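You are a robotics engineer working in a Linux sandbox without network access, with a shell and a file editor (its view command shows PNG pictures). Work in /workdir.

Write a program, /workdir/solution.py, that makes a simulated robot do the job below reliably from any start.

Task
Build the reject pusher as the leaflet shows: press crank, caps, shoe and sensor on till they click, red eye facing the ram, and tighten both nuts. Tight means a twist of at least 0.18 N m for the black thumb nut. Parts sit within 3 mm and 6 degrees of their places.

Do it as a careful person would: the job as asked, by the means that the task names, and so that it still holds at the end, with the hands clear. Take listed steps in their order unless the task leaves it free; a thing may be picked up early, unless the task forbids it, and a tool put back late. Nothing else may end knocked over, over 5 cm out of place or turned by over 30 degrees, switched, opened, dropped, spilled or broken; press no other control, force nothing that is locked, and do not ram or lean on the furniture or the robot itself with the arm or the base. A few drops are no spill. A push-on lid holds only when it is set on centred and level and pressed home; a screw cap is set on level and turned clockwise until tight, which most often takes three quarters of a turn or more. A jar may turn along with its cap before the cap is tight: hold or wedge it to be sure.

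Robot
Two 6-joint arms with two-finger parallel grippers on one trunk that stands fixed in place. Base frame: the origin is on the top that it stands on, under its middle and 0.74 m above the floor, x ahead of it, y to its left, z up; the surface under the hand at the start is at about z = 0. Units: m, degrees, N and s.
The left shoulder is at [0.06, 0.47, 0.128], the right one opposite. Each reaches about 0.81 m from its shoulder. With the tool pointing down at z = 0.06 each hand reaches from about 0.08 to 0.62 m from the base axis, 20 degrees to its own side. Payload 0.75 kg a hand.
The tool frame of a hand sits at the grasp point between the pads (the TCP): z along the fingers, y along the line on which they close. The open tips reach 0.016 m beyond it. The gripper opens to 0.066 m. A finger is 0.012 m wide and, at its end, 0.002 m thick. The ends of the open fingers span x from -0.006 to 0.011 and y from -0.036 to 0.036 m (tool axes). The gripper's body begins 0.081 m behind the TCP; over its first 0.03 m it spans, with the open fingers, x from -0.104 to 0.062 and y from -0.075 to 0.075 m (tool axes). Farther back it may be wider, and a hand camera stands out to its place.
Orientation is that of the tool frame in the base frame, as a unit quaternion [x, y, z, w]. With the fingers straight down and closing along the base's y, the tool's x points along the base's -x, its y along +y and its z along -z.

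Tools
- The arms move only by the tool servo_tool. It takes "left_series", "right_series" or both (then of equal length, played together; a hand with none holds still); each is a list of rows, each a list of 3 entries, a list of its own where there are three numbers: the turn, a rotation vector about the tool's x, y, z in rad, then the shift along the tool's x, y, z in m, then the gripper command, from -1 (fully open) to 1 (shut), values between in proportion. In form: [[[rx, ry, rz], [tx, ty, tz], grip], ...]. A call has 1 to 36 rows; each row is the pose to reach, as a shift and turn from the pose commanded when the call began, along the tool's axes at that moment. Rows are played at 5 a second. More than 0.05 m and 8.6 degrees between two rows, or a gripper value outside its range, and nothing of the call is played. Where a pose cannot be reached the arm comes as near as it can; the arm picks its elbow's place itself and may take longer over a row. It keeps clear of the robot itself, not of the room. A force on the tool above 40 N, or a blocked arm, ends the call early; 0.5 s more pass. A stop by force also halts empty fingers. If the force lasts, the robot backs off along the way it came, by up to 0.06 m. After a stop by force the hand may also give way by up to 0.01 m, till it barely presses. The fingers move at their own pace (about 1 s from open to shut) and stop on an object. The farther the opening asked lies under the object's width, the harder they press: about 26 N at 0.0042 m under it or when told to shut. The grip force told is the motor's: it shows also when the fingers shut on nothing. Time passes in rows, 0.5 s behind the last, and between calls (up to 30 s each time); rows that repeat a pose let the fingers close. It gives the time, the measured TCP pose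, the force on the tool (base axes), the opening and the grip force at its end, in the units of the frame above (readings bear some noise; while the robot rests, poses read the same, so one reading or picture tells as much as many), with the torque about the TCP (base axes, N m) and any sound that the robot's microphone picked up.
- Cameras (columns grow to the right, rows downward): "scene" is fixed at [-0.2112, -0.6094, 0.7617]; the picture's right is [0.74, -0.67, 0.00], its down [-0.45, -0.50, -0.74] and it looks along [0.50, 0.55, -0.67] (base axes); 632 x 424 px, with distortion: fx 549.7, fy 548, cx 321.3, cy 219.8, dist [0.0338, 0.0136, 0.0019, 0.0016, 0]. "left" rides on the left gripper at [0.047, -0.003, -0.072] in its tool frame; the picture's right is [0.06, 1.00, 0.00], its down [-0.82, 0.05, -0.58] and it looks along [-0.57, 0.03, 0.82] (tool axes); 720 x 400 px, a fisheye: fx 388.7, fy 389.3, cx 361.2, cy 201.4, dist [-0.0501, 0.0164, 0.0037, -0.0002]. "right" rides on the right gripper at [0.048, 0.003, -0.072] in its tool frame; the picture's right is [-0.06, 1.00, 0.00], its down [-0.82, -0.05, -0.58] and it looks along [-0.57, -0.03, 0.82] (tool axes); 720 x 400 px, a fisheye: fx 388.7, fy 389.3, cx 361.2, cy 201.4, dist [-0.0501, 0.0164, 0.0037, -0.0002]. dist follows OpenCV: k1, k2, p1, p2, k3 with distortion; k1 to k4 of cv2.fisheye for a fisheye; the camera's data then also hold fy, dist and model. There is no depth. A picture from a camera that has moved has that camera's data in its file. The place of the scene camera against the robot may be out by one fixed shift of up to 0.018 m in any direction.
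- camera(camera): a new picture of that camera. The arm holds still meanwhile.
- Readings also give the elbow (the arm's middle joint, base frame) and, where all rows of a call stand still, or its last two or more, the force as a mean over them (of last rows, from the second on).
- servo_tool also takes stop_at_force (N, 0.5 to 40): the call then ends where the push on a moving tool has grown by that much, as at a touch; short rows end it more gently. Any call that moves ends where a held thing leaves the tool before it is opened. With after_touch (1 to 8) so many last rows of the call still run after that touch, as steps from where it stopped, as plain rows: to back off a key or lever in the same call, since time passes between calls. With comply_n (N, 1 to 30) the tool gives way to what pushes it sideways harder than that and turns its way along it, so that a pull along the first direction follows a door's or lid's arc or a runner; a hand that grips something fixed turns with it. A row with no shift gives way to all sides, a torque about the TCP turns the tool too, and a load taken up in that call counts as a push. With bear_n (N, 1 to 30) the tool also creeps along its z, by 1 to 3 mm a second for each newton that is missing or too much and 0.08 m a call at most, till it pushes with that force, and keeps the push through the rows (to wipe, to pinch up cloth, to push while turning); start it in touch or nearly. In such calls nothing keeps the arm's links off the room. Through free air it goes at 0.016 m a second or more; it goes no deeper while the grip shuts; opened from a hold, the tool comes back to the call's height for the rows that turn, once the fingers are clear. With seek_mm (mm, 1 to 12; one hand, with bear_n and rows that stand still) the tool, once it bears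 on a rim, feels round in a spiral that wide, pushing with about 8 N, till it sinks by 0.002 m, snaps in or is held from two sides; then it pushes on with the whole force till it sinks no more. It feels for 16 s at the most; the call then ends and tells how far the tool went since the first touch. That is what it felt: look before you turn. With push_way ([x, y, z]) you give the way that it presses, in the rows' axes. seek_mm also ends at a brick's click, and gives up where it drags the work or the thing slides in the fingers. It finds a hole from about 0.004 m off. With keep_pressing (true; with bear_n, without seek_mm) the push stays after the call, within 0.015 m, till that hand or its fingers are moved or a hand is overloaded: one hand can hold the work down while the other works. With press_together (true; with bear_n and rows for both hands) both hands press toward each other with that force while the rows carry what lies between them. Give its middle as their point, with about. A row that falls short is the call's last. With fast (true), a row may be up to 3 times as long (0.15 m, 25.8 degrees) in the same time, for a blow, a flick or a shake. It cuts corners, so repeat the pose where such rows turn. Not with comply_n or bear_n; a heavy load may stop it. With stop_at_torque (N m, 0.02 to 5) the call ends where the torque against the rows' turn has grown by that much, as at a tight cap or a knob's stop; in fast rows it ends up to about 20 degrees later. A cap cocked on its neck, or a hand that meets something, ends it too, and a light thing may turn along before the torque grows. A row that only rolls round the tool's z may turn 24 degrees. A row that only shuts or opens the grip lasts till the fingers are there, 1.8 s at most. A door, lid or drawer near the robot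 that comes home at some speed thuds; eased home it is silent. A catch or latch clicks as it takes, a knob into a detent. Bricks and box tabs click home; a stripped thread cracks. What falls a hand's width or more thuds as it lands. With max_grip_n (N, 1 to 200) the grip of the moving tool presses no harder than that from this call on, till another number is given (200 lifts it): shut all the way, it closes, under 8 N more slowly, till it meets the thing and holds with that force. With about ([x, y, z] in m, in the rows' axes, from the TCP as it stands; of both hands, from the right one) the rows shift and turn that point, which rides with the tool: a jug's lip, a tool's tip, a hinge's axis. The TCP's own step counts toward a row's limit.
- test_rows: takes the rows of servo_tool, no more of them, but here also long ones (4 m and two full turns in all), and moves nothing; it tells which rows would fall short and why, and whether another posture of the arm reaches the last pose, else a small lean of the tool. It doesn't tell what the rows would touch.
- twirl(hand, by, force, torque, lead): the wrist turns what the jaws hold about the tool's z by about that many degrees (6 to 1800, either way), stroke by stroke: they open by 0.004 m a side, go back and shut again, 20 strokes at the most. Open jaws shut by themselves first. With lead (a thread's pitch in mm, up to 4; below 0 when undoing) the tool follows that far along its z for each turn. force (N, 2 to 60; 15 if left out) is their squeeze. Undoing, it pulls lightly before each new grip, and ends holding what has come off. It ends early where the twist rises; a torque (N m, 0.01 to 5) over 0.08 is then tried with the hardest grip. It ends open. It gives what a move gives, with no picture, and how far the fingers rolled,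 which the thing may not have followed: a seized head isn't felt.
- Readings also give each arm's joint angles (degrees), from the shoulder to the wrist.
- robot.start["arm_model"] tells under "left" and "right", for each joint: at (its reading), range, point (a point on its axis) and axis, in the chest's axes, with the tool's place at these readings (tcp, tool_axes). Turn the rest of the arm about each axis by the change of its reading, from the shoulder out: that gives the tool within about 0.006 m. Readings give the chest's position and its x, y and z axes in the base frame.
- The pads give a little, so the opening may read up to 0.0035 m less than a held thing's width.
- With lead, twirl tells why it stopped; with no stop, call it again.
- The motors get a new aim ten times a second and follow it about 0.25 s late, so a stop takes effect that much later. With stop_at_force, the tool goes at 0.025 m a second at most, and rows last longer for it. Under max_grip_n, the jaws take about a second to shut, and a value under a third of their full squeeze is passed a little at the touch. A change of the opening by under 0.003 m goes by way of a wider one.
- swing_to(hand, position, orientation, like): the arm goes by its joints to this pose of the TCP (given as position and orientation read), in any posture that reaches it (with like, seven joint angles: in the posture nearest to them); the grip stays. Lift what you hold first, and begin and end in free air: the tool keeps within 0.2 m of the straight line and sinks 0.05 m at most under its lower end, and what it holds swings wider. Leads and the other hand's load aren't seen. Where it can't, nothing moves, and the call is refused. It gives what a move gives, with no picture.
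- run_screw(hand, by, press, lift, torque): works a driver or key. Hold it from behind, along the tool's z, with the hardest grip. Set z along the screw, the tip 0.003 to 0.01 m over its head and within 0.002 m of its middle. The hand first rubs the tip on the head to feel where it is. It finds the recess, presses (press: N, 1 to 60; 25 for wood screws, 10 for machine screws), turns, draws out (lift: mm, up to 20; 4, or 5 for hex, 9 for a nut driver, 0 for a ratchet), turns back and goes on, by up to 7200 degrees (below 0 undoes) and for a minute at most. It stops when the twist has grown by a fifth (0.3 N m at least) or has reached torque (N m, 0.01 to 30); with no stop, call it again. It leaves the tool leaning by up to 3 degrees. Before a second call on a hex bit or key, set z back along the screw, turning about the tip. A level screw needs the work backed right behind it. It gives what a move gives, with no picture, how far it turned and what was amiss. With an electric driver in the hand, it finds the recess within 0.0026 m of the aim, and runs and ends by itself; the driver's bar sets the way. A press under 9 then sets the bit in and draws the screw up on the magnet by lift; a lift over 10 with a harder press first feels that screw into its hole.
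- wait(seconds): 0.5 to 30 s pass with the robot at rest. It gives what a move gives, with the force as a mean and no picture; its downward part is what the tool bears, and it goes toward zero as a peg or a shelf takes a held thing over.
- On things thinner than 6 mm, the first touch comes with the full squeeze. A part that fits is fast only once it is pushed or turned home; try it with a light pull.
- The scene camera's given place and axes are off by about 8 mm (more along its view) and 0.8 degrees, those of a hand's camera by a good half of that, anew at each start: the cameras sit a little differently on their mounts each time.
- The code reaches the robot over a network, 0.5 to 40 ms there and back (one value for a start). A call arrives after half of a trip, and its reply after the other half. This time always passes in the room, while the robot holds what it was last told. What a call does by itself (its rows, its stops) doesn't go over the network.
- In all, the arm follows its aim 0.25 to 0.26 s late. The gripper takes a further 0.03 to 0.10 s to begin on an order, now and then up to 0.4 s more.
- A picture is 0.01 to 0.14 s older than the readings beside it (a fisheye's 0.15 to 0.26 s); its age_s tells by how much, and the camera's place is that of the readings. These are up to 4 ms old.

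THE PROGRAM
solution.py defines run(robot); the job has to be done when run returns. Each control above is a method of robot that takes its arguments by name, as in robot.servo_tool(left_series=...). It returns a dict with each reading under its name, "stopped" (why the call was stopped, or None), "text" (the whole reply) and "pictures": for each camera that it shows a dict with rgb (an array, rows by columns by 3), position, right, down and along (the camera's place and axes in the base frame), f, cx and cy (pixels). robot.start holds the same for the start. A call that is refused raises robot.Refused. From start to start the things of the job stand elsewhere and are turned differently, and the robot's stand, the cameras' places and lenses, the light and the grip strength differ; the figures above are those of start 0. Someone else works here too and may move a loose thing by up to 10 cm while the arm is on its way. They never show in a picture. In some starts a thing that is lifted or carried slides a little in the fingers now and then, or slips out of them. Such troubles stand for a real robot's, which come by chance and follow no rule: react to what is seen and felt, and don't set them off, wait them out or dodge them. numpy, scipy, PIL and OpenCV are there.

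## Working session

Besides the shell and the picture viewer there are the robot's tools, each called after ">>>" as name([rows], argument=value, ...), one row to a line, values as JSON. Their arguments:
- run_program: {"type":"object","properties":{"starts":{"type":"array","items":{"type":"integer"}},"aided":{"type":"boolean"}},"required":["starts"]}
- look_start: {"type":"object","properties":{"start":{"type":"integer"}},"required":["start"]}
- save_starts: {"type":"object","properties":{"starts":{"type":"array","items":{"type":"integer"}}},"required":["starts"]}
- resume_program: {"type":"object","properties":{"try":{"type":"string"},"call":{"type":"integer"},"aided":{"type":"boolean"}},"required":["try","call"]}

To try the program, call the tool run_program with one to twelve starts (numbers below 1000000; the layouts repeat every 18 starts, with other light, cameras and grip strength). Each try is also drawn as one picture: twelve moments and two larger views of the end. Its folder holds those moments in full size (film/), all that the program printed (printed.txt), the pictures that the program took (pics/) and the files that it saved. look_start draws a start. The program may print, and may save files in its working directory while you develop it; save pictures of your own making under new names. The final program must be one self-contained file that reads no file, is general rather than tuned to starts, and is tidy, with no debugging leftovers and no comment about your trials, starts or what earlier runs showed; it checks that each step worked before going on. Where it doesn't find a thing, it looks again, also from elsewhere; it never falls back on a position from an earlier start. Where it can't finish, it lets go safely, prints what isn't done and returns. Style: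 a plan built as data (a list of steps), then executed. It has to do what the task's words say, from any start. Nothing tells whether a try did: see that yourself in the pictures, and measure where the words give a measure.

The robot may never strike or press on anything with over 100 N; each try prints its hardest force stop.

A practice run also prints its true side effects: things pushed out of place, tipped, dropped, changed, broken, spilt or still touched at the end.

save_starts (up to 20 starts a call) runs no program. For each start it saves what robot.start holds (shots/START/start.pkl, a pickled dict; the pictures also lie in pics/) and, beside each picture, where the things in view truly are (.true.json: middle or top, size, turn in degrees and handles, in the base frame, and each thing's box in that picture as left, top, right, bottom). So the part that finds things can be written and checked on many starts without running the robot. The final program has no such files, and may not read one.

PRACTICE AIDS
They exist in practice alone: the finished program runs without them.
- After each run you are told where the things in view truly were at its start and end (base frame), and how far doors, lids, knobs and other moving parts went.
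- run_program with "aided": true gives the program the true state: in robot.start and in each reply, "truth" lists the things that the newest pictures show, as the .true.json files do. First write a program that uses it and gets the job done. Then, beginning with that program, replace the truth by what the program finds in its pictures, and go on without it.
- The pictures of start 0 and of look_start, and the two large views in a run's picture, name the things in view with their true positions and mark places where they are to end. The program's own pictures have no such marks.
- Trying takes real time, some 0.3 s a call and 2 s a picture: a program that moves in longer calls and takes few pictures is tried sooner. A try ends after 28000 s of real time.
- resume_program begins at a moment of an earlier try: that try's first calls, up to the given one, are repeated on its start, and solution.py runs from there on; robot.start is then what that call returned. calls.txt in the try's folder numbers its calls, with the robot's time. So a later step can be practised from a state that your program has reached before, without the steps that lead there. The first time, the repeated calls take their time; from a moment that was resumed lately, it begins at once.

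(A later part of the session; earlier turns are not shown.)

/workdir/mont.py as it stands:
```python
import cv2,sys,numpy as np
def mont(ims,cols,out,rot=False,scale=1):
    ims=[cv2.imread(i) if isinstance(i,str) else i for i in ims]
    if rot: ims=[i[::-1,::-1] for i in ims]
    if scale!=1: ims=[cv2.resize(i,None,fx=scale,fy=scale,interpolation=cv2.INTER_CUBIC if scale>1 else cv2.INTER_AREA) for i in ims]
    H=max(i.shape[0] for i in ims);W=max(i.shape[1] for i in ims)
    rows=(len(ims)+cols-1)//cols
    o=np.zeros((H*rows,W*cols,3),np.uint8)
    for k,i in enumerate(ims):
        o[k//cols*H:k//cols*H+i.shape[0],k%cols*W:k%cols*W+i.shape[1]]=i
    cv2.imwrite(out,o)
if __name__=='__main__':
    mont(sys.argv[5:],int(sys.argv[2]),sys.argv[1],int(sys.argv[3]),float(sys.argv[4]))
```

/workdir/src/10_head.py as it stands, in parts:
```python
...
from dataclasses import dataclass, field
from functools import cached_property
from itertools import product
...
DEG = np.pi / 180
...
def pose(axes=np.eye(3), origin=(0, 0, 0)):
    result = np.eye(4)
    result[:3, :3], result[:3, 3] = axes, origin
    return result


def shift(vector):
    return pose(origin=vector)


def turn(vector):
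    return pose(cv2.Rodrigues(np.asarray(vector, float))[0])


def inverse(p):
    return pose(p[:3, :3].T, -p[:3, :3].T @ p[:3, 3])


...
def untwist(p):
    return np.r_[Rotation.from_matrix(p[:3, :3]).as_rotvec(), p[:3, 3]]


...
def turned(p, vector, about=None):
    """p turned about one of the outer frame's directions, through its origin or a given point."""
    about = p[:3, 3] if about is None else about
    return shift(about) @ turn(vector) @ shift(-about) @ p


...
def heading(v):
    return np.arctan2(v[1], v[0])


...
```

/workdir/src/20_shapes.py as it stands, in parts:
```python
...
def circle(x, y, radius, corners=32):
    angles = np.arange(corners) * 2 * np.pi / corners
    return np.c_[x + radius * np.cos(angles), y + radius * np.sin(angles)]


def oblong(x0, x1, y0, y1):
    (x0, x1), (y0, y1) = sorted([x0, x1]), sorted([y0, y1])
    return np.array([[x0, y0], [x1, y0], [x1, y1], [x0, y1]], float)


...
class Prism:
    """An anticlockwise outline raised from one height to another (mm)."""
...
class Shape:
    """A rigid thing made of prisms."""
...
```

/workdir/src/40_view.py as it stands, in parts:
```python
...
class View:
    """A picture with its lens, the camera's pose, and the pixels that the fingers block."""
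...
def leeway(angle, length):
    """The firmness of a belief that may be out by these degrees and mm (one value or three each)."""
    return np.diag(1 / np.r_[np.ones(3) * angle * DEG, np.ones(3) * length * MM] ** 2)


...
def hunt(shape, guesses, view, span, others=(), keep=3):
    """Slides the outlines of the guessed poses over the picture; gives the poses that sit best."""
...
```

View /workdir/v/a.png

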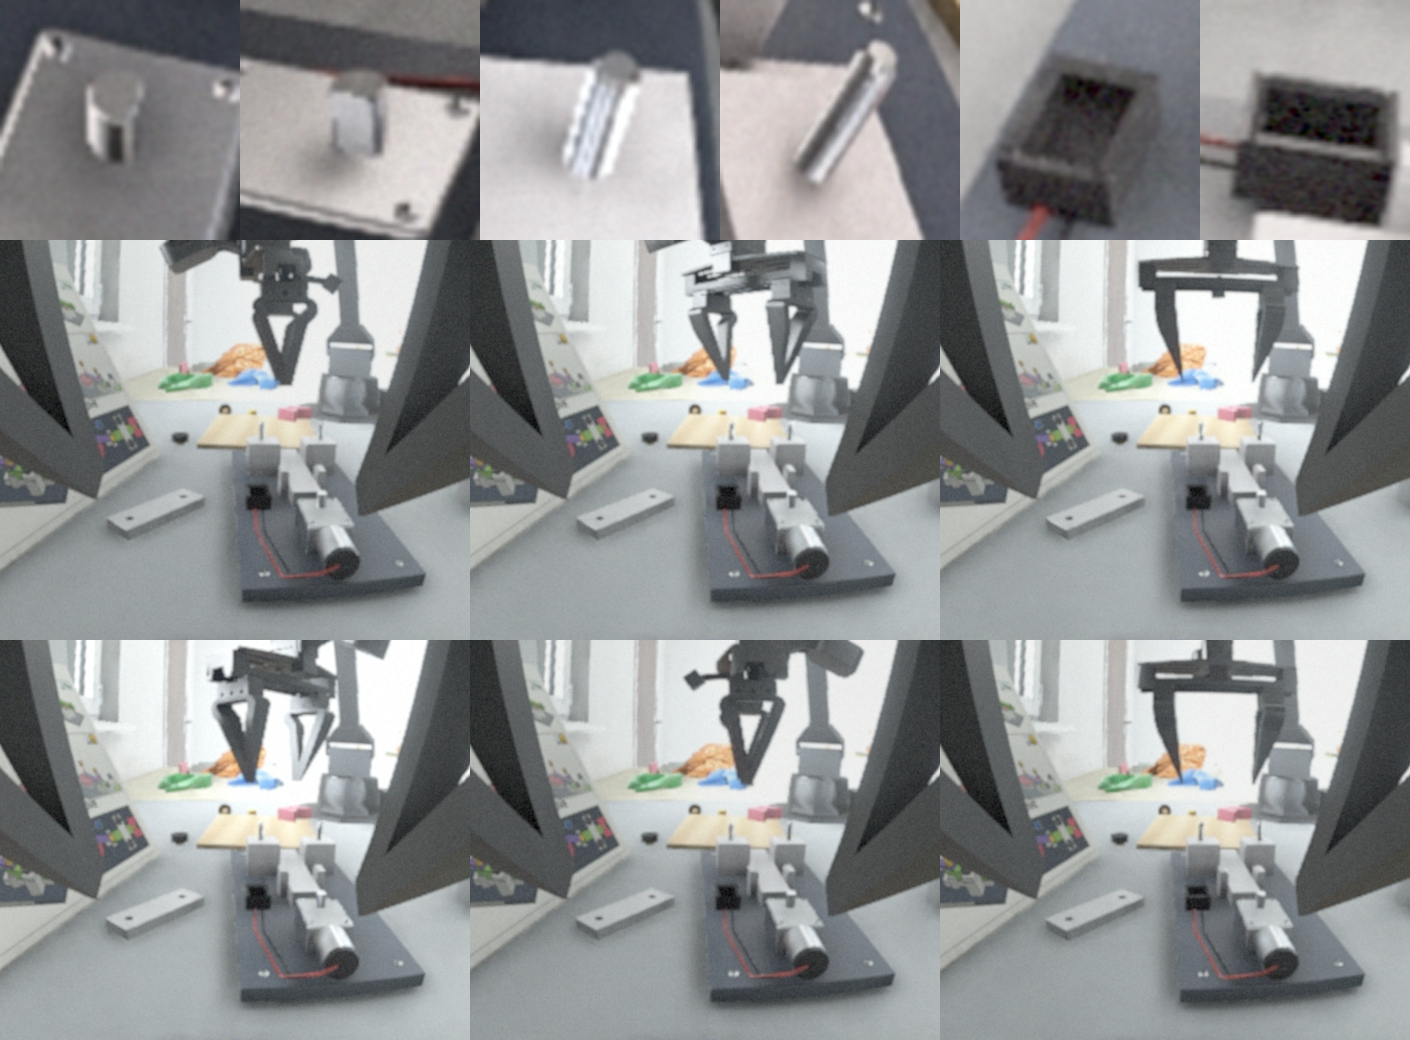

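```bash
cd /workdir && cat > src/30_models.py <<'E'
# ---------------------------------------------------------------- drawings (mm)

def dee(x, radius, flat):
    return np.maximum(circle(x, 0, radius, 16), [-np.inf, -flat])


def cheek(x0, x1, y0, y1, high):
    """A white block beside the ram, with a lead-in on its inner side."""
    outline = oblong(x0, x1, y0, y1)
    return (Prism(outline, 15.3, high - 2.5, 'white', crown=False),
            Prism(outline, high - 2.5, high, 'white', top=oblong(x0, x1, y0 + np.sign(y0) * 1.8, y1), foot=False))


BASE = Shape(
    Prism(oblong(-140, 140, -60, 60), 4.8, 15.3, 'plate', bevel=1),
    Prism(oblong(-27.6, 100.25, -12.35, 12.35), 15.3, 29.15, 'white'),
    Prism(oblong(-105.95, -60.15, -16, 16), 15.3, 36.5, 'steel', bevel=1.5),
    Prism(dee(-75, 3.85, 2.7), 36.5, 48.5, 'steel', foot=False),
    Prism(oblong(-33.2, -6.55, 30.9, 51.4), 15.3, 27.55, 'black', holes=(oblong(-30.2, -9.55, 33.9, 48.4),)),
    *[prism for side in (-1, 1) for prism in (
        *cheek(-7.85, 8.25, 12.7 * side, 20.1 * side, 40.4),
        *cheek(47.3, 77.45, 12.7 * side, 45.15 * side, 49.9),
        Prism(circle(62.45, 31.05 * side, 2.9, 16), 49.9, 68, 'steel', foot=False))],
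    spacing=2.5)
SENSOR = Shape(Prism(oblong(-10, 10, -7, 7), 0, 31.8, 'blue', bevel=1),
               Prism(circle(5, 0, 1.7, 12), 31.8, 32.8, 'yellow'), spacing=1)
CRANK = Shape(Prism(circle(0, 0, 30, 128), 0, 12, 'pink', holes=(dee(0, 4.1, 2.6),)),
              Prism(circle(0, 20, 3.95, 16), 12, 27.7, 'steel'), spacing=1.5)
RAM = Shape(Prism(oblong(-67, 67, -12.05, 12.05), 0, 19.8, 'green', bevel=1.1),
            Prism(circle(-55, 0, 3.95, 16), 19.8, 35.8, 'steel'),
            Prism(oblong(49.1, 59.1, -5, 5), 19.8, 35.9, 'green', bevel=1, foot=False), spacing=1.2)
BRIDGE = Shape(Prism(oblong(-15.05, 15.05, -45, 45), 0, 10, 'white', bevel=0.5,
                     holes=(circle(0, -31, 3.5), circle(0, 31, 3.5))), spacing=1.2)
NUT = Shape(Prism(circle(0, 0, 13, 12), 5.1, 15.2, 'black', holes=(circle(0, 0, 3.1, 12),)),
            Prism(circle(0, 0, 7.3, 12), 0, 5.1, 'steel', holes=(circle(0, 0, 3.1, 12),), crown=False), spacing=1)
LINK = Shape(Prism(oblong(-50, 50, -9, 9), 0, 8, 'purple', bevel=0.5,
                   holes=(circle(-40, 0, 4.5), circle(40, 0, 4.5))), spacing=1.2)
CAP = Shape(Prism(circle(0, 0, 9, 48), 0, 12.4, 'yellow', holes=(circle(0, 0, 4.1, 24),), crown=False),
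            Prism(circle(0, 0, 9, 48), 12, 13, 'yellow', bevel=0.7, foot=False), spacing=1)
SHOE_OUTLINE = np.array([(-19, -26), (19, -26), (19, -21), (4.15, 0), (19, 21), (19, 26), (-19, 26)])
SHOE = Shape(Prism(SHOE_OUTLINE, 0, 20, 'pink', holes=(oblong(-12.25, -1.75, -5.25, 5.25),),
                   pieces=(SHOE_OUTLINE[:4], SHOE_OUTLINE[3:], oblong(-19, 4.15, -26, 26))), spacing=1.2)
BOARD = Shape(Prism(oblong(-105, 105, -85, 85), 0, 8, 'wood'), spacing=5)


@cache
def fingers(gap):
    """The tapering ends of both fingers in the tool frame, at an opening in mm."""
    return Shape(*[Prism(oblong(-17.8, 18.1, side * (gap / 2 + 4.65), side * (gap / 2 + 23)), -30.5, 16.1, 'black',
                         top=oblong(-0.9, 9.1, side * gap / 2, side * (gap / 2 + 1.6)), foot=False)
                   for side in (-1, 1)], spacing=1.5)


@cache
def knuckles(gap):
    return Shape(*[Prism(oblong(-wide, wide, side * (gap / 2 + 4.65), side * (gap / 2 + 24)), low, high, 'black',
                         top=oblong(-slim, slim, side * (gap / 2 + 4.65), side * (gap / 2 + 24)))
                   for side in (-1, 1) for wide, slim, low, high in ((27, 20, -40, -30.5), (27, 27, -81, -40))],
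                 spacing=6)


PALM = Shape(Prism(oblong(-27, 27, -75, 75), -111, -81, 'black'),
             Prism(oblong(27, 62, -12, 12), -90, -72, 'black', top=oblong(27, 52, -12, 12)),
             Prism(oblong(-108, -27, -28, 28), -140, -83, 'black', top=oblong(-100, -27, -28, 28)),
             Prism(oblong(-38, 38, -38, 38), -240, -111, 'black'), spacing=12)


E
sed -i 's/^from functools import cached_property/from functools import cache, cached_property/' src/10_head.py
cat > src/50_arm.py <<'E'
# ---------------------------------------------------------------- the arms

OPEN = 0.066
ELBOW, FOREARM, WRIST = np.array([0.05955, 0, 0.3]), 0.3, 0.1997
JOINT_AXES = (Z, Y, Y, Z, Y, Z)
JOINT_LINKS = (0 * Z, ELBOW, FOREARM * Z, 0 * Z, 0 * Z, WRIST * Z)
JOINT_RANGES = np.array([[-150, -60, 22, -80, 12, -168], [150, 64, 165, 80, 121, 168]]) * DEG
STIFFNESS = np.array([82, 122, 152, 28, 53, 10])                # N m per radian
SLACK = np.array([0.2, 1.1, 0.55, 0.2, 0.3, 0.25]) * DEG       # how far friction holds a joint back
SAG = np.array([0, 0.45, 0, 0, 0, 0]) * DEG


class Setback(Exception):
    """A step went wrong, and may be tried again."""


class Arm:
    """One arm. Its poses are true ones: the readings, mended by the joint offsets found by sight."""

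    def __init__(self, robot, side):
        self.robot, self.side = robot, side
        self.sign = 1 if side == 'left' else -1
        self.shoulder = np.array([0.06, 0.47 * self.sign, 0.128])
        self.mount = pose(Rotation.from_euler('ZYZ', [176.56 * self.sign, 35.09, -90.03], True).as_matrix(),
                          [0.0475, -0.0028 * self.sign, -0.07205])
        self.offsets = np.zeros(6)
        self.slack, self.sag = SLACK.copy(), SAG.copy()
        self.grip = -1.0
        self.note(robot.start)
        self.command = self.joints

    def note(self, reply):
        self.reply = reply
        self.joints = self.solve(pose(Rotation.from_quat(self.reading('orientation')).as_matrix(),
                                      self.reading('position')))
        return reply

    def reading(self, name):
        return self.reply[f'{self.side}_{name}']

    def frames(self, joints):
        """Each joint's frame, and last that of the tool."""
        frames = [shift(self.shoulder)]
        for axis, link, angle in zip(JOINT_AXES, JOINT_LINKS, joints):
            frames.append(frames[-1] @ turn(axis * angle) @ shift(link))
        return frames

    def forward(self, joints):
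        return self.frames(joints)[-1]

    def solve(self, tool):
        wrist = tool[:3, 3] - tool[:3, 2] * WRIST - self.shoulder
        upper, kink = norm(ELBOW), np.arctan2(ELBOW[0], ELBOW[2])
        bend = np.arccos(np.clip((wrist @ wrist - upper ** 2 - FOREARM ** 2) / (2 * upper * FOREARM), -1, 1))
        lean = (np.arctan2(norm(wrist[:2]), wrist[2])
                - np.arctan2(FOREARM * np.sin(bend), upper + FOREARM * np.cos(bend)))
        hand = turn(-Y * (lean + bend)) @ turn(-Z * heading(wrist)) @ tool
        return np.array([heading(wrist), lean - kink, bend + kink, heading(hand[:2, 2]),
                         np.arccos(np.clip(hand[2, 2], -1, 1)), np.arctan2(hand[2, 1], -hand[2, 0])])

    def rates(self):
        """How the tool turns and shifts with each joint (6 x 6)."""
        *frames, tool = self.frames(self.joints + self.offsets)
        axes = np.array([frame[:3, :3] @ axis for frame, axis in zip(frames, JOINT_AXES)])
        return np.c_[axes, np.cross(axes, tool[:3, 3] - np.array(frames)[:, :3, 3])].T

    @property
    def tool(self):
        return self.forward(self.joints + self.offsets)

    def reset(self, tool):
        """Swings to a pose in free air, which leaves no doubt about what is commanded."""
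        self.command = self.solve(tool) - self.offsets
        aim = self.forward(self.command)
        self.note(self.robot.swing_to(hand=self.side, position=aim[:3, 3].tolist(),
                                      orientation=Rotation.from_matrix(aim[:3, :3]).as_quat().tolist(),
                                      like=self.reading('joint angles')))

    def play(self, commands, **options):
        """Sends commanded joint angles as the rows of one call."""
        back = inverse(self.forward(self.command))
        rows = [untwist(back @ self.forward(command)).round(7).tolist() for command in commands]
        self.command = commands[-1]
        return self.note(self.robot.servo_tool(
            **{f'{self.side}_series': [[row[:3], row[3:], self.grip] for row in rows]}, **options))


E
cat > devlib.py <<'E'

# ---- dev helpers
import pickle, time
LOG=open('log.txt','w'); REC=[]
np.set_printoptions(precision=2,suppress=True,linewidth=220)
def say(*a): print(*a,file=LOG,flush=True)
def extra(r): return [l for l in r['text'].split('\n') if not l.startswith(('left_','right_','chest','time_s')) and 'joints allow' not in l]
def six(T): return untwist(T)*np.r_[[1/DEG]*3,[1000]*3]
def save(): pickle.dump(REC,open('log.pkl','wb'))
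E
cat > exp1.py <<'E'
DOWN=pose(np.diag([-1.,1,-1]))
def jm(a,q,hold=2):
    A,B=a.forward(a.command),a.forward(q)
    n=int(max(norm(A[:3,3]-B[:3,3])/0.03,np.abs(q-a.command).sum()/(8*DEG)))+1
    C=list(np.linspace(a.command,q,n+1)[1:])+[q]*hold
    q0=a.joints
    while C: a.play(C[:36]); C=C[36:]
    REC.append(('m',a.side,a.command,a.reply,q0))
    if extra(a.reply): say(extra(a.reply))
def run(robot):
    rng=np.random.default_rng(0)
    arms=[Arm(robot,s) for s in ('left','right')]
    b=[t for t in robot.start['truth'] if 'pusher base' in t['name']][0]; REC.append(('base',b))
    for a in arms:
        a.reset(shift([0.28,0.3*a.sign,0.25])@DOWN); say(extra(a.reply),(a.joints-a.command)/DEG)
    for a in arms:
        for k in range(10):
            r=rng.uniform(.27,.55); az=-a.sign*rng.uniform(55,70)*DEG
            T=shift([.06+r*np.cos(az),.47*a.sign+r*np.sin(az),.12])@turn(Z*rng.uniform(-1,1))@DOWN
            q=a.solve(T); s=rng.choice([-1,1],6)
            jm(a,q+s*SLACK*2); jm(a,q-s*SLACK*2); jm(a,q+s*SLACK*2)
        q=a.solve(shift([b['centre'][0],b['centre'][1]-.02,.115])@DOWN)
        jm(a,q); q=a.joints-SAG; jm(a,q)
        def snap(tag): REC.append((tag,a.side,robot.camera(camera=a.side)))
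        snap('rest')
        for k in range(6):
            jm(a,q+SLACK*0.2*(-1)**k); snap('dead')
        for k in range(14):
            jm(a,q+np.array([0.1*k,0,0,0,0,0])*DEG*.5); snap('j1')
        jm(a,a.solve(shift([0.28,0.3*a.sign,0.25])@DOWN))
    save()
E
cat src/*.py devlib.py exp1.py > solution.py
```

```text
(no output)
```

>>> run_program(starts=[0,2], aided=true)

```text
start 0: the program ran to its end; ended at 204 s after 150 calls; force stops 0; side effects: none; picture: runs/007_start0/film.png
truly, at the start (base frame, m): pusher base with its motor middle [0.269, 0.033, 0.034], turned -88.0 degrees; green ram middle [0.109, 0.065, 0.018], turned 118.0 degrees; purple link middle [0.304, 0.274, 0.019], turned -90.0 degrees; white bridge middle [0.117, -0.091, 0.005], turned -14.0 degrees; pink crank disc middle [0.116, 0.207, 0.014], turned -122.0 degrees; yellow pin cap middle [0.163, -0.266, 0.007], turned -100.0 degrees; yellow pin cap middle [0.182, -0.311, 0.015], turned -156.0 degrees; black thumb nut middle [0.44, -0.316, 0.008], turned 43.0 degrees; black thumb nut middle [0.333, -0.421, 0.008], turned -17.0 degrees; pink pusher shoe middle [0.355, -0.284, 0.017], turned 80.0 degrees; blue sensor middle [0.461, 0.298, 0.016], turned 47.0 degrees; right parts board of the reject pusher middle [0.263, -0.246, 0.004], turned -90.0 degrees; leaflet middle [0.528, -0.041, 0.133], turned -82.0 degrees; left parts board of the reject pusher middle [0.264, 0.322, 0.008], turned -90.0 degrees
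truly, at the end (base frame, m): pusher base with its motor middle [0.269, 0.033, 0.034], turned -88.0 degrees; green ram middle [0.109, 0.065, 0.018], turned 118.0 degrees; purple link middle [0.304, 0.274, 0.019], turned -90.0 degrees; white bridge middle [0.117, -0.091, 0.005], turned -14.0 degrees; pink crank disc middle [0.116, 0.207, 0.014], turned -122.0 degrees; yellow pin cap middle [0.163, -0.266, 0.007], turned -100.0 degrees; yellow pin cap middle [0.182, -0.311, 0.015], turned -156.0 degrees; black thumb nut middle [0.44, -0.316, 0.008], turned 43.0 degrees; black thumb nut middle [0.333, -0.421, 0.008], turned -17.0 degrees; pink pusher shoe middle [0.355, -0.284, 0.017], turned 80.0 degrees; blue sensor middle [0.461, 0.298, 0.016], turned 47.0 degrees; left parts board of the reject pusher middle [0.264, 0.322, 0.008], turned -90.0 degrees; right parts board of the reject pusher middle [0.263, -0.246, 0.004], turned -90.0 degrees; leaflet middle [0.528, -0.041, 0.133], turned -82.0 degrees

start 2: the program ran to its end; ended at 204 s after 150 calls; force stops 0; side effects: none; picture: runs/007_start2/film.png
truly, at the start (base frame, m): pusher base with its motor middle [0.255, 0.02, 0.034], turned -87.0 degrees; green ram middle [0.389, 0.311, 0.018], turned -82.0 degrees; purple link middle [0.303, 0.266, 0.019], turned -90.0 degrees; white bridge middle [0.335, -0.419, 0.005], turned -104.0 degrees; pink crank disc middle [0.283, 0.493, 0.014], turned 100.0 degrees; yellow pin cap middle [0.15, -0.085, 0.007], turned -80.0 degrees; yellow pin cap middle [0.035, -0.248, 0.007], turned 33.0 degrees; black thumb nut middle [0.232, -0.409, 0.008], turned 28.0 degrees; black thumb nut middle [0.357, -0.093, 0.008], turned 80.0 degrees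; pink pusher shoe middle [0.216, -0.286, 0.018], turned 27.0 degrees; blue sensor middle [0.257, 0.249, 0.024], turned 56.0 degrees; leaflet middle [0.517, 0.013, 0.133], turned -91.0 degrees; left parts board of the reject pusher middle [0.263, 0.314, 0.008], turned -90.0 degrees; right parts board of the reject pusher middle [0.263, -0.246, 0.004], turned -90.0 degrees
truly, at the end (base frame, m): pusher base with its motor middle [0.255, 0.02, 0.034], turned -87.0 degrees; green ram middle [0.389, 0.311, 0.018], turned -82.0 degrees; purple link middle [0.303, 0.266, 0.019], turned -90.0 degrees; white bridge middle [0.335, -0.419, 0.005], turned -104.0 degrees; pink crank disc middle [0.283, 0.493, 0.014], turned 100.0 degrees; yellow pin cap middle [0.15, -0.085, 0.007], turned -80.0 degrees; yellow pin cap middle [0.035, -0.248, 0.007], turned 33.0 degrees; black thumb nut middle [0.232, -0.409, 0.008], turned 28.0 degrees; black thumb nut middle [0.357, -0.093, 0.008], turned 80.0 degrees; pink pusher shoe middle [0.216, -0.286, 0.018], turned 27.0 degrees; blue sensor middle [0.257, 0.249, 0.024], turned 56.0 degrees; left parts board of the reject pusher middle [0.263, 0.314, 0.008], turned -90.0 degrees; right parts board of the reject pusher middle [0.263, -0.246, 0.004], turned -90.0 degrees; leaflet middle [0.517, 0.013, 0.133], turned -91.0 degrees
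```

```bash
cd /workdir && cat >> dev.py <<'E'
class Fake:
    def __init__(s,start): s.start=start
E
cat > t.py <<'E'
from dev import *
for s in (0,2):
  L=pickle.load(open(f'runs/007_start{s}/log.pkl','rb')); b=L[0][1]
  for side in ('left','right'):
    M=[l for l in L if l[0]=='m' and l[1]==side]; a=Arm(Fake(M[0][3]),side)
    def lead(l): a.note(l[3]); return (l[2]-a.joints)/DEG
    rows=[]
    for k in range(10):
        A,B=lead(M[3*k+1]),lead(M[3*k+2]); rows.append(np.r_[norm((a.tool[:3,3]-a.shoulder)[:2]),(A+B)/2,abs(A-B)/2])
    rows=np.array(sorted(rows,key=lambda r:r[0])); print(s,side); print(rows if s==0 else rows[[0,4,9]])
    if (s,side) not in((0,'left'),(2,'right')): continue
    T=shift([*b['centre'][:2],0])@turn(Z*b['yaw']*DEG); f=None
    for i,l in enumerate(L):
        if l[0] in('rest','dead','j1') and l[1]==side:
            a.note(L[i-1][3]); v=View(l[2]['pictures'][side])
            if f is None:
                f=max((fit(BASE,g,[v],leeway(5,20),10) for g in hunt(BASE,[shift(Z*dz)@turned(T,Z*x*DEG) for x in (-3,0,3) for dz in (-.008,0,.008)],v,60)),key=lambda f:f.score); first=None
            f=fit(BASE,f.at,[v],leeway(5,20),6); f=fit(BASE,f.at,[v],leeway(5,20),3)
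            seen=T@inverse(f.at)@v.place@inverse(a.mount); told=v.place@inverse(a.mount)
            now=np.array([a.forward(L[i-1][2])[:3,3],a.tool[:3,3],told[:3,3],seen[:3,3]])*1000
            if first is None: first=now
            print(l[0],'cmd/read/cam/seen',*(now-first).round(2),a.reading('joint angles'),round(f.score,2))
E
python t.py
```

```text
0 left
[[ 0.29 -0.14 -0.82 -0.33  0.06  0.1  -0.18  0.07  0.79  0.41  0.03  0.24  0.  ]
 [ 0.36 -0.1  -1.01 -0.24 -0.   -0.07 -0.19  0.16  1.    0.22  0.1   0.06  0.21]
 [ 0.36  0.05 -0.84 -0.47  0.01  0.03 -0.    0.1   0.99  0.27  0.02  0.28  0.02]
 [ 0.4  -0.02 -1.15 -0.32 -0.1  -0.03  0.01  0.21  0.96  0.38  0.05  0.23  0.01]
 [ 0.44 -0.01 -1.33 -0.29 -0.09 -0.16  0.16  0.23  1.11  0.53  0.06  0.31  0.23]
 [ 0.44 -0.04 -1.33 -0.23 -0.04 -0.08 -0.04  0.18  1.02  0.33  0.07  0.21  0.23]
 [ 0.44 -0.04 -1.31 -0.3  -0.15  0.01 -0.05  0.16  1.03  0.35  0.14  0.22  0.13]
 [ 0.45  0.08 -1.39 -0.33 -0.09 -0.05  0.21  0.22  0.97  0.57  0.16  0.26  0.25]
 [ 0.46 -0.03 -1.46 -0.22 -0.04 -0.14 -0.04  0.15  1.06  0.33  0.24  0.02  0.24]
 [ 0.51  0.04 -1.38 -0.38 -0.06 -0.    0.09  0.18  1.21  0.36  0.12  0.19  0.3 ]]
rest cmd/read/cam/seen [0. 0. 0.] [0. 0. 0.] [0. 0. 0.] [0. 0. 0.] [65.2, 31.2, 0.0, 67.5, 0.1, 82.1, 64.7] 0.61
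dead cmd/read/cam/seen [ 0.13  0.87 -2.49] [-0.7  1.9 -3. ] [-0.8   1.62 -2.76] [-0.64  1.54 -2.81] [65.2, 31.3, 0.0, 67.8, 0.1, 82.2, 64.7] 0.59
dead cmd/read/cam/seen [-0.14 -0.86  2.49] [-0.6  1.6 -3.3] [-0.65  1.31 -3.04] [-0.52  1.28 -3.09] [65.2, 31.4, 0.0, 67.7, 0.1, 82.2, 64.7] 0.59
dead cmd/read/cam/seen [ 0.13  0.87 -2.49] [-0.8  1.3 -3.4] [-0.69  0.89 -3.23] [-0.73  0.9  -3.2 ] [65.2, 31.4, 0.0, 67.7, 0.2, 82.1, 64.7] 0.57
dead cmd/read/cam/seen [-0.14 -0.86  2.49] [-0.6  1.  -3.5] [-0.52  0.72 -3.29] [-0.59  0.67 -3.2 ] [65.2, 31.4, 0.0, 67.7, 0.2, 82.1, 64.7] 0.58
dead cmd/read/cam/seen [ 0.13  0.87 -2.49] [-0.4  1.5 -3.6] [-0.26  1.19 -3.34] [-0.42  1.17 -3.3 ] [65.2, 31.4, 0.0, 67.7, 0.1, 82.2, 64.7] 0.59
dead cmd/read/cam/seen [-0.14 -0.86  2.49] [-0.4  1.5 -3.6] [-0.33  1.01 -3.12] [-0.43  1.18 -3.3 ] [65.2, 31.4, 0.0, 67.7, 0.0, 82.2, 64.7] 0.59
j1 cmd/read/cam/seen [0. 0. 0.] [-0.3  1.1 -3.7] [-0.17  0.67 -3.29] [-0.18  0.76 -3.35] [65.2, 31.5, 0.0, 67.7, 0.0, 82.1, 64.7] 0.58
j1 cmd/read/cam/seen [0.4  0.18 0.  ] [-0.3  1.2 -3.9] [-0.19  0.8  -3.5 ] [-0.24  0.84 -3.59] [65.2, 31.5, 0.0, 67.7, 0.0, 82.1, 64.7] 0.59
j1 cmd/read/cam/seen [0.79 0.37 0.  ] [-0.2  1.3 -3.9] [-0.2   0.82 -3.61] [-0.22  0.95 -3.76] [65.2, 31.5, 0.0, 67.7, 0.0, 82.1, 64.7] 0.58
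j1 cmd/read/cam/seen [1.19 0.55 0.  ] [-0.1  1.3 -4. ] [-0.12  1.02 -4.01] [-0.19  0.96 -3.85] [65.2, 31.5, 0.0, 67.7, 0.0, 82.1, 64.7] 0.58
j1 cmd/read/cam/seen [1.58 0.73 0.  ] [ 0.1  1.5 -4.1] [ 0.17  1.21 -4.12] [ 0.09  1.08 -3.99] [65.1, 31.5, 0.0, 67.7, 0.0, 82.1, 64.6] 0.58
j1 cmd/read/cam/seen [1.98 0.92 0.  ] [ 0.4  1.6 -4.2] [ 0.62  1.24 -4.15] [ 0.5   1.4  -4.14] [65.1, 31.5, 0.0, 67.8, 0.0, 82.1, 64.6] 0.59
j1 cmd/read/cam/seen [2.38 1.1  0.  ] [ 0.5  1.7 -4.4] [ 0.71  1.27 -4.25] [ 0.53  1.53 -4.31] [65.1, 31.5, 0.0, 67.8, 0.0, 82.0, 64.6] 0.59
j1 cmd/read/cam/seen [2.77 1.29 0.  ] [ 1.1  2.2 -4.5] [ 1.2   1.76 -4.66] [ 0.95  1.76 -4.45] [65.0, 31.5, 0.0, 67.8, 0.1, 82.0, 64.6] 0.58
j1 cmd/read/cam/seen [3.17 1.47 0.  ] [ 1.6  2.4 -4.7] [ 1.68  2.03 -4.76] [ 1.58  2.16 -4.64] [64.9, 31.5, 0.0, 67.8, 0.1, 82.0, 64.6] 0.58
j1 cmd/read/cam/seen [3.56 1.66 0.  ] [ 2.   3.  -4.9] [ 2.28  2.48 -4.86] [ 1.93  2.39 -4.78] [64.8, 31.5, 0.0, 67.9, 0.1, 82.0, 64.6] 0.58
j1 cmd/read/cam/seen [3.96 1.85 0.  ] [ 2.   3.1 -5.1] [ 2.37  2.52 -5.07] [ 1.96  2.54 -4.9 ] [64.8, 31.5, 0.0, 67.9, 0.1, 82.0, 64.6] 0.58
j1 cmd/read/cam/seen [4.35 2.03 0.  ] [ 2.9  3.2 -5. ] [ 2.95  2.99 -4.87] [ 2.85  2.93 -4.94] [64.7, 31.5, 0.0, 67.9, 0.1, 82.0, 64.6] 0.57
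j1 cmd/read/cam/seen [4.75 2.22 0.  ] [ 3.3  3.5 -5.1] [ 3.44  3.25 -4.98] [ 3.34  3.15 -5.09] [64.7, 31.5, 0.0, 67.9, 0.1, 82.0, 64.6] 0.57
j1 cmd/read/cam/seen [5.14 2.41 0.  ] [ 3.4  3.6 -5.3] [ 3.42  3.21 -5.29] [ 3.41  3.28 -5.26] [64.7, 31.5, 0.0, 67.9, 0.1, 82.0, 64.6] 0.57
0 right
[[ 0.28 -0.08 -0.79 -0.3  -0.02 -0.11 -0.03  0.11  0.78  0.54  0.14  0.27  0.17]
 [ 0.31 -0.08 -0.69 -0.52  0.18  0.12 -0.09  0.16  0.81  0.56  0.1   0.13  0.05]
 [ 0.32  0.05 -0.72 -0.59 -0.09  0.17 -0.09  0.06  0.89  0.6   0.17  0.15  0.01]
 [ 0.38  0.08 -0.91 -0.43 -0.11  0.04 -0.04  0.15  0.9   0.48  0.1   0.24  0.12]
 [ 0.39  0.01 -1.08 -0.44 -0.02  0.08 -0.17  0.19  0.73  0.23  0.1   0.5   0.19]
 [ 0.39 -0.03 -1.07 -0.33  0.03 -0.12  0.03  0.2   0.99  0.52  0.09  0.3   0.06]
 [ 0.48 -0.01 -1.31 -0.53  0.13  0.06 -0.15  0.16  1.05  0.59  0.08  0.29  0.07]
 [ 0.49 -0.09 -1.33 -0.51 -0.06  0.16 -0.02  0.05  1.1   0.42  0.03  0.22  0.09]
 [ 0.53  0.05 -1.35 -0.7   0.01  0.32  0.05  0.14  1.25  0.68  0.04  0.38  0.19]
 [ 0.54 -0.07 -1.56 -0.4   0.01  0.1   0.01  0.08  1.31  0.2   0.01  0.43  0.07]]
2 left
[[ 0.29 -0.04 -0.67 -0.45 -0.05  0.14  0.2   0.15  0.9   0.58  0.09  0.25  0.26]
 [ 0.44 -0.08 -1.3  -0.36  0.01  0.02 -0.06  0.12  1.22  0.6   0.19  0.3   0.38]
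 [ 0.51 -0.   -1.49 -0.48 -0.14  0.    0.06  0.12  1.34  0.4   0.03  0.23  0.24]]
2 right
[[ 0.28 -0.01 -0.72 -0.4  -0.03  0.05 -0.07  0.14  0.87  0.49  0.09  0.17  0.23]
 [ 0.39  0.1  -0.98 -0.56 -0.05  0.16  0.1   0.18  1.08  0.71  0.15  0.1   0.14]
 [ 0.54 -0.04 -1.38 -0.65  0.06  0.28 -0.07  0.18  1.3   0.21  0.12  0.23  0.19]]
rest cmd/read/cam/seen [0. 0. 0.] [0. 0. 0.] [0. 0. 0.] [0. 0. 0.] [67.4, 32.7, 0.0, 65.2, 0.0, 83.2, 67.2] 0.62
dead cmd/read/cam/seen [-0.73 -0.49 -2.5 ] [-0.3 -0.8 -3. ] [-0.36 -0.9  -2.73] [-0.49 -0.94 -2.95] [67.4, 32.9, 0.0, 65.3, 0.0, 83.3, 67.2] 0.61
dead cmd/read/cam/seen [0.73 0.47 2.51] [-0.2 -0.4 -3.4] [-0.09 -0.29 -3.1 ] [-0.38 -0.36 -3.13] [67.4, 32.9, 0.0, 65.3, 0.0, 83.1, 67.2] 0.61
dead cmd/read/cam/seen [-0.73 -0.49 -2.5 ] [-0.6 -0.9 -4.1] [-0.34 -0.97 -3.92] [-0.54 -0.97 -3.94] [67.4, 33.0, 0.0, 65.4, 0.0, 83.1, 67.2] 0.61
dead cmd/read/cam/seen [0.73 0.47 2.51] [-0.6 -0.9 -4.2] [-0.34 -0.95 -4.02] [-0.5  -0.89 -4.07] [67.4, 33.0, 0.0, 65.4, 0.0, 83.1, 67.2] 0.6
dead cmd/read/cam/seen [-0.73 -0.49 -2.5 ] [-0.7 -1.1 -4.4] [-0.46 -1.14 -4.23] [-0.62 -1.15 -4.24] [67.4, 33.0, 0.0, 65.4, 0.0, 83.1, 67.2] 0.6
dead cmd/read/cam/seen [0.73 0.47 2.51] [-0.7 -1.2 -4.5] [-0.48 -1.16 -4.34] [-0.63 -1.18 -4.34] [67.4, 33.0, 0.0, 65.5, 0.0, 83.1, 67.2] 0.6
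j1 cmd/read/cam/seen [0. 0. 0.] [-0.7 -1.2 -4.6] [-0.48 -1.27 -4.44] [-0.65 -1.2  -4.48] [67.4, 33.0, 0.0, 65.5, 0.0, 83.1, 67.2] 0.6
j1 cmd/read/cam/seen [-0.41  0.17  0.  ] [-0.8 -1.2 -4.6] [-0.49 -1.3  -4.44] [-0.68 -1.22 -4.48] [67.4, 33.0, 0.0, 65.5, 0.0, 83.1, 67.2] 0.59
j1 cmd/read/cam/seen [-0.82  0.34  0.  ] [-0.8 -1.2 -4.6] [-0.58 -1.19 -4.34] [-0.66 -1.15 -4.41] [67.4, 33.0, 0.0, 65.4, 0.0, 83.2, 67.2] 0.6
j1 cmd/read/cam/seen [-1.22  0.51  0.  ] [-0.8 -1.1 -4.6] [-0.58 -1.08 -4.34] [-0.74 -1.07 -4.38] [67.4, 33.0, 0.0, 65.4, 0.0, 83.2, 67.2] 0.6
j1 cmd/read/cam/seen [-1.63  0.68  0.  ] [-0.9 -1.  -4.5] [-0.57 -0.97 -4.34] [-0.77 -0.99 -4.35] [67.4, 33.0, 0.0, 65.4, 0.0, 83.2, 67.2] 0.6
j1 cmd/read/cam/seen [-2.04  0.85  0.  ] [-1.4 -0.5 -4.5] [-1.27 -0.77 -4.04] [-1.46 -0.65 -4.29] [67.5, 33.0, 0.0, 65.4, 0.0, 83.2, 67.3] 0.6
j1 cmd/read/cam/seen [-2.45  1.01  0.  ] [-1.4 -0.4 -4.4] [-1.27 -0.66 -4.04] [-1.5  -0.57 -4.28] [67.5, 33.0, 0.0, 65.3, 0.0, 83.2, 67.3] 0.6
j1 cmd/read/cam/seen [-2.86  1.18  0.  ] [-2.4 -0.  -4.6] [-2.16 -0.19 -4.13] [-2.28 -0.3  -4.34] [67.6, 33.0, 0.0, 65.3, 0.0, 83.2, 67.2] 0.62
j1 cmd/read/cam/seen [-3.26  1.35  0.  ] [-3.1  0.1 -4.5] [-2.77 -0.14 -4.24] [-3.1  -0.02 -4.38] [67.7, 33.1, 0.0, 65.3, 0.0, 83.3, 67.2] 0.61
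j1 cmd/read/cam/seen [-3.67  1.52  0.  ] [-3.1  0.2 -4.5] [-2.87 -0.03 -4.24] [-3.12  0.06 -4.34] [67.7, 33.1, 0.0, 65.3, 0.0, 83.3, 67.2] 0.62
j1 cmd/read/cam/seen [-4.08  1.68  0.  ] [-3.8  0.5 -4.4] [-3.35  0.23 -4.24] [-3.76  0.43 -4.29] [67.8, 33.1, 0.0, 65.3, 0.0, 83.3, 67.2] 0.61
j1 cmd/read/cam/seen [-4.49  1.85  0.  ] [-3.9  0.6 -4.4] [-3.45  0.35 -4.13] [-3.82  0.52 -4.24] [67.8, 33.1, 0.0, 65.3, 0.0, 83.3, 67.2] 0.6
j1 cmd/read/cam/seen [-4.9   2.01  0.  ] [-4.2  0.9 -4.4] [-4.13  0.92 -4.33] [-4.39  0.7  -4.32] [67.9, 33.1, 0.0, 65.2, 0.0, 83.3, 67.2] 0.61
j1 cmd/read/cam/seen [-5.31  2.18  0.  ] [-4.3  0.9 -4.6] [-4.24  0.8  -4.43] [-4.43  0.67 -4.45] [67.9, 33.1, 0.0, 65.3, 0.0, 83.3, 67.2] 0.62
```

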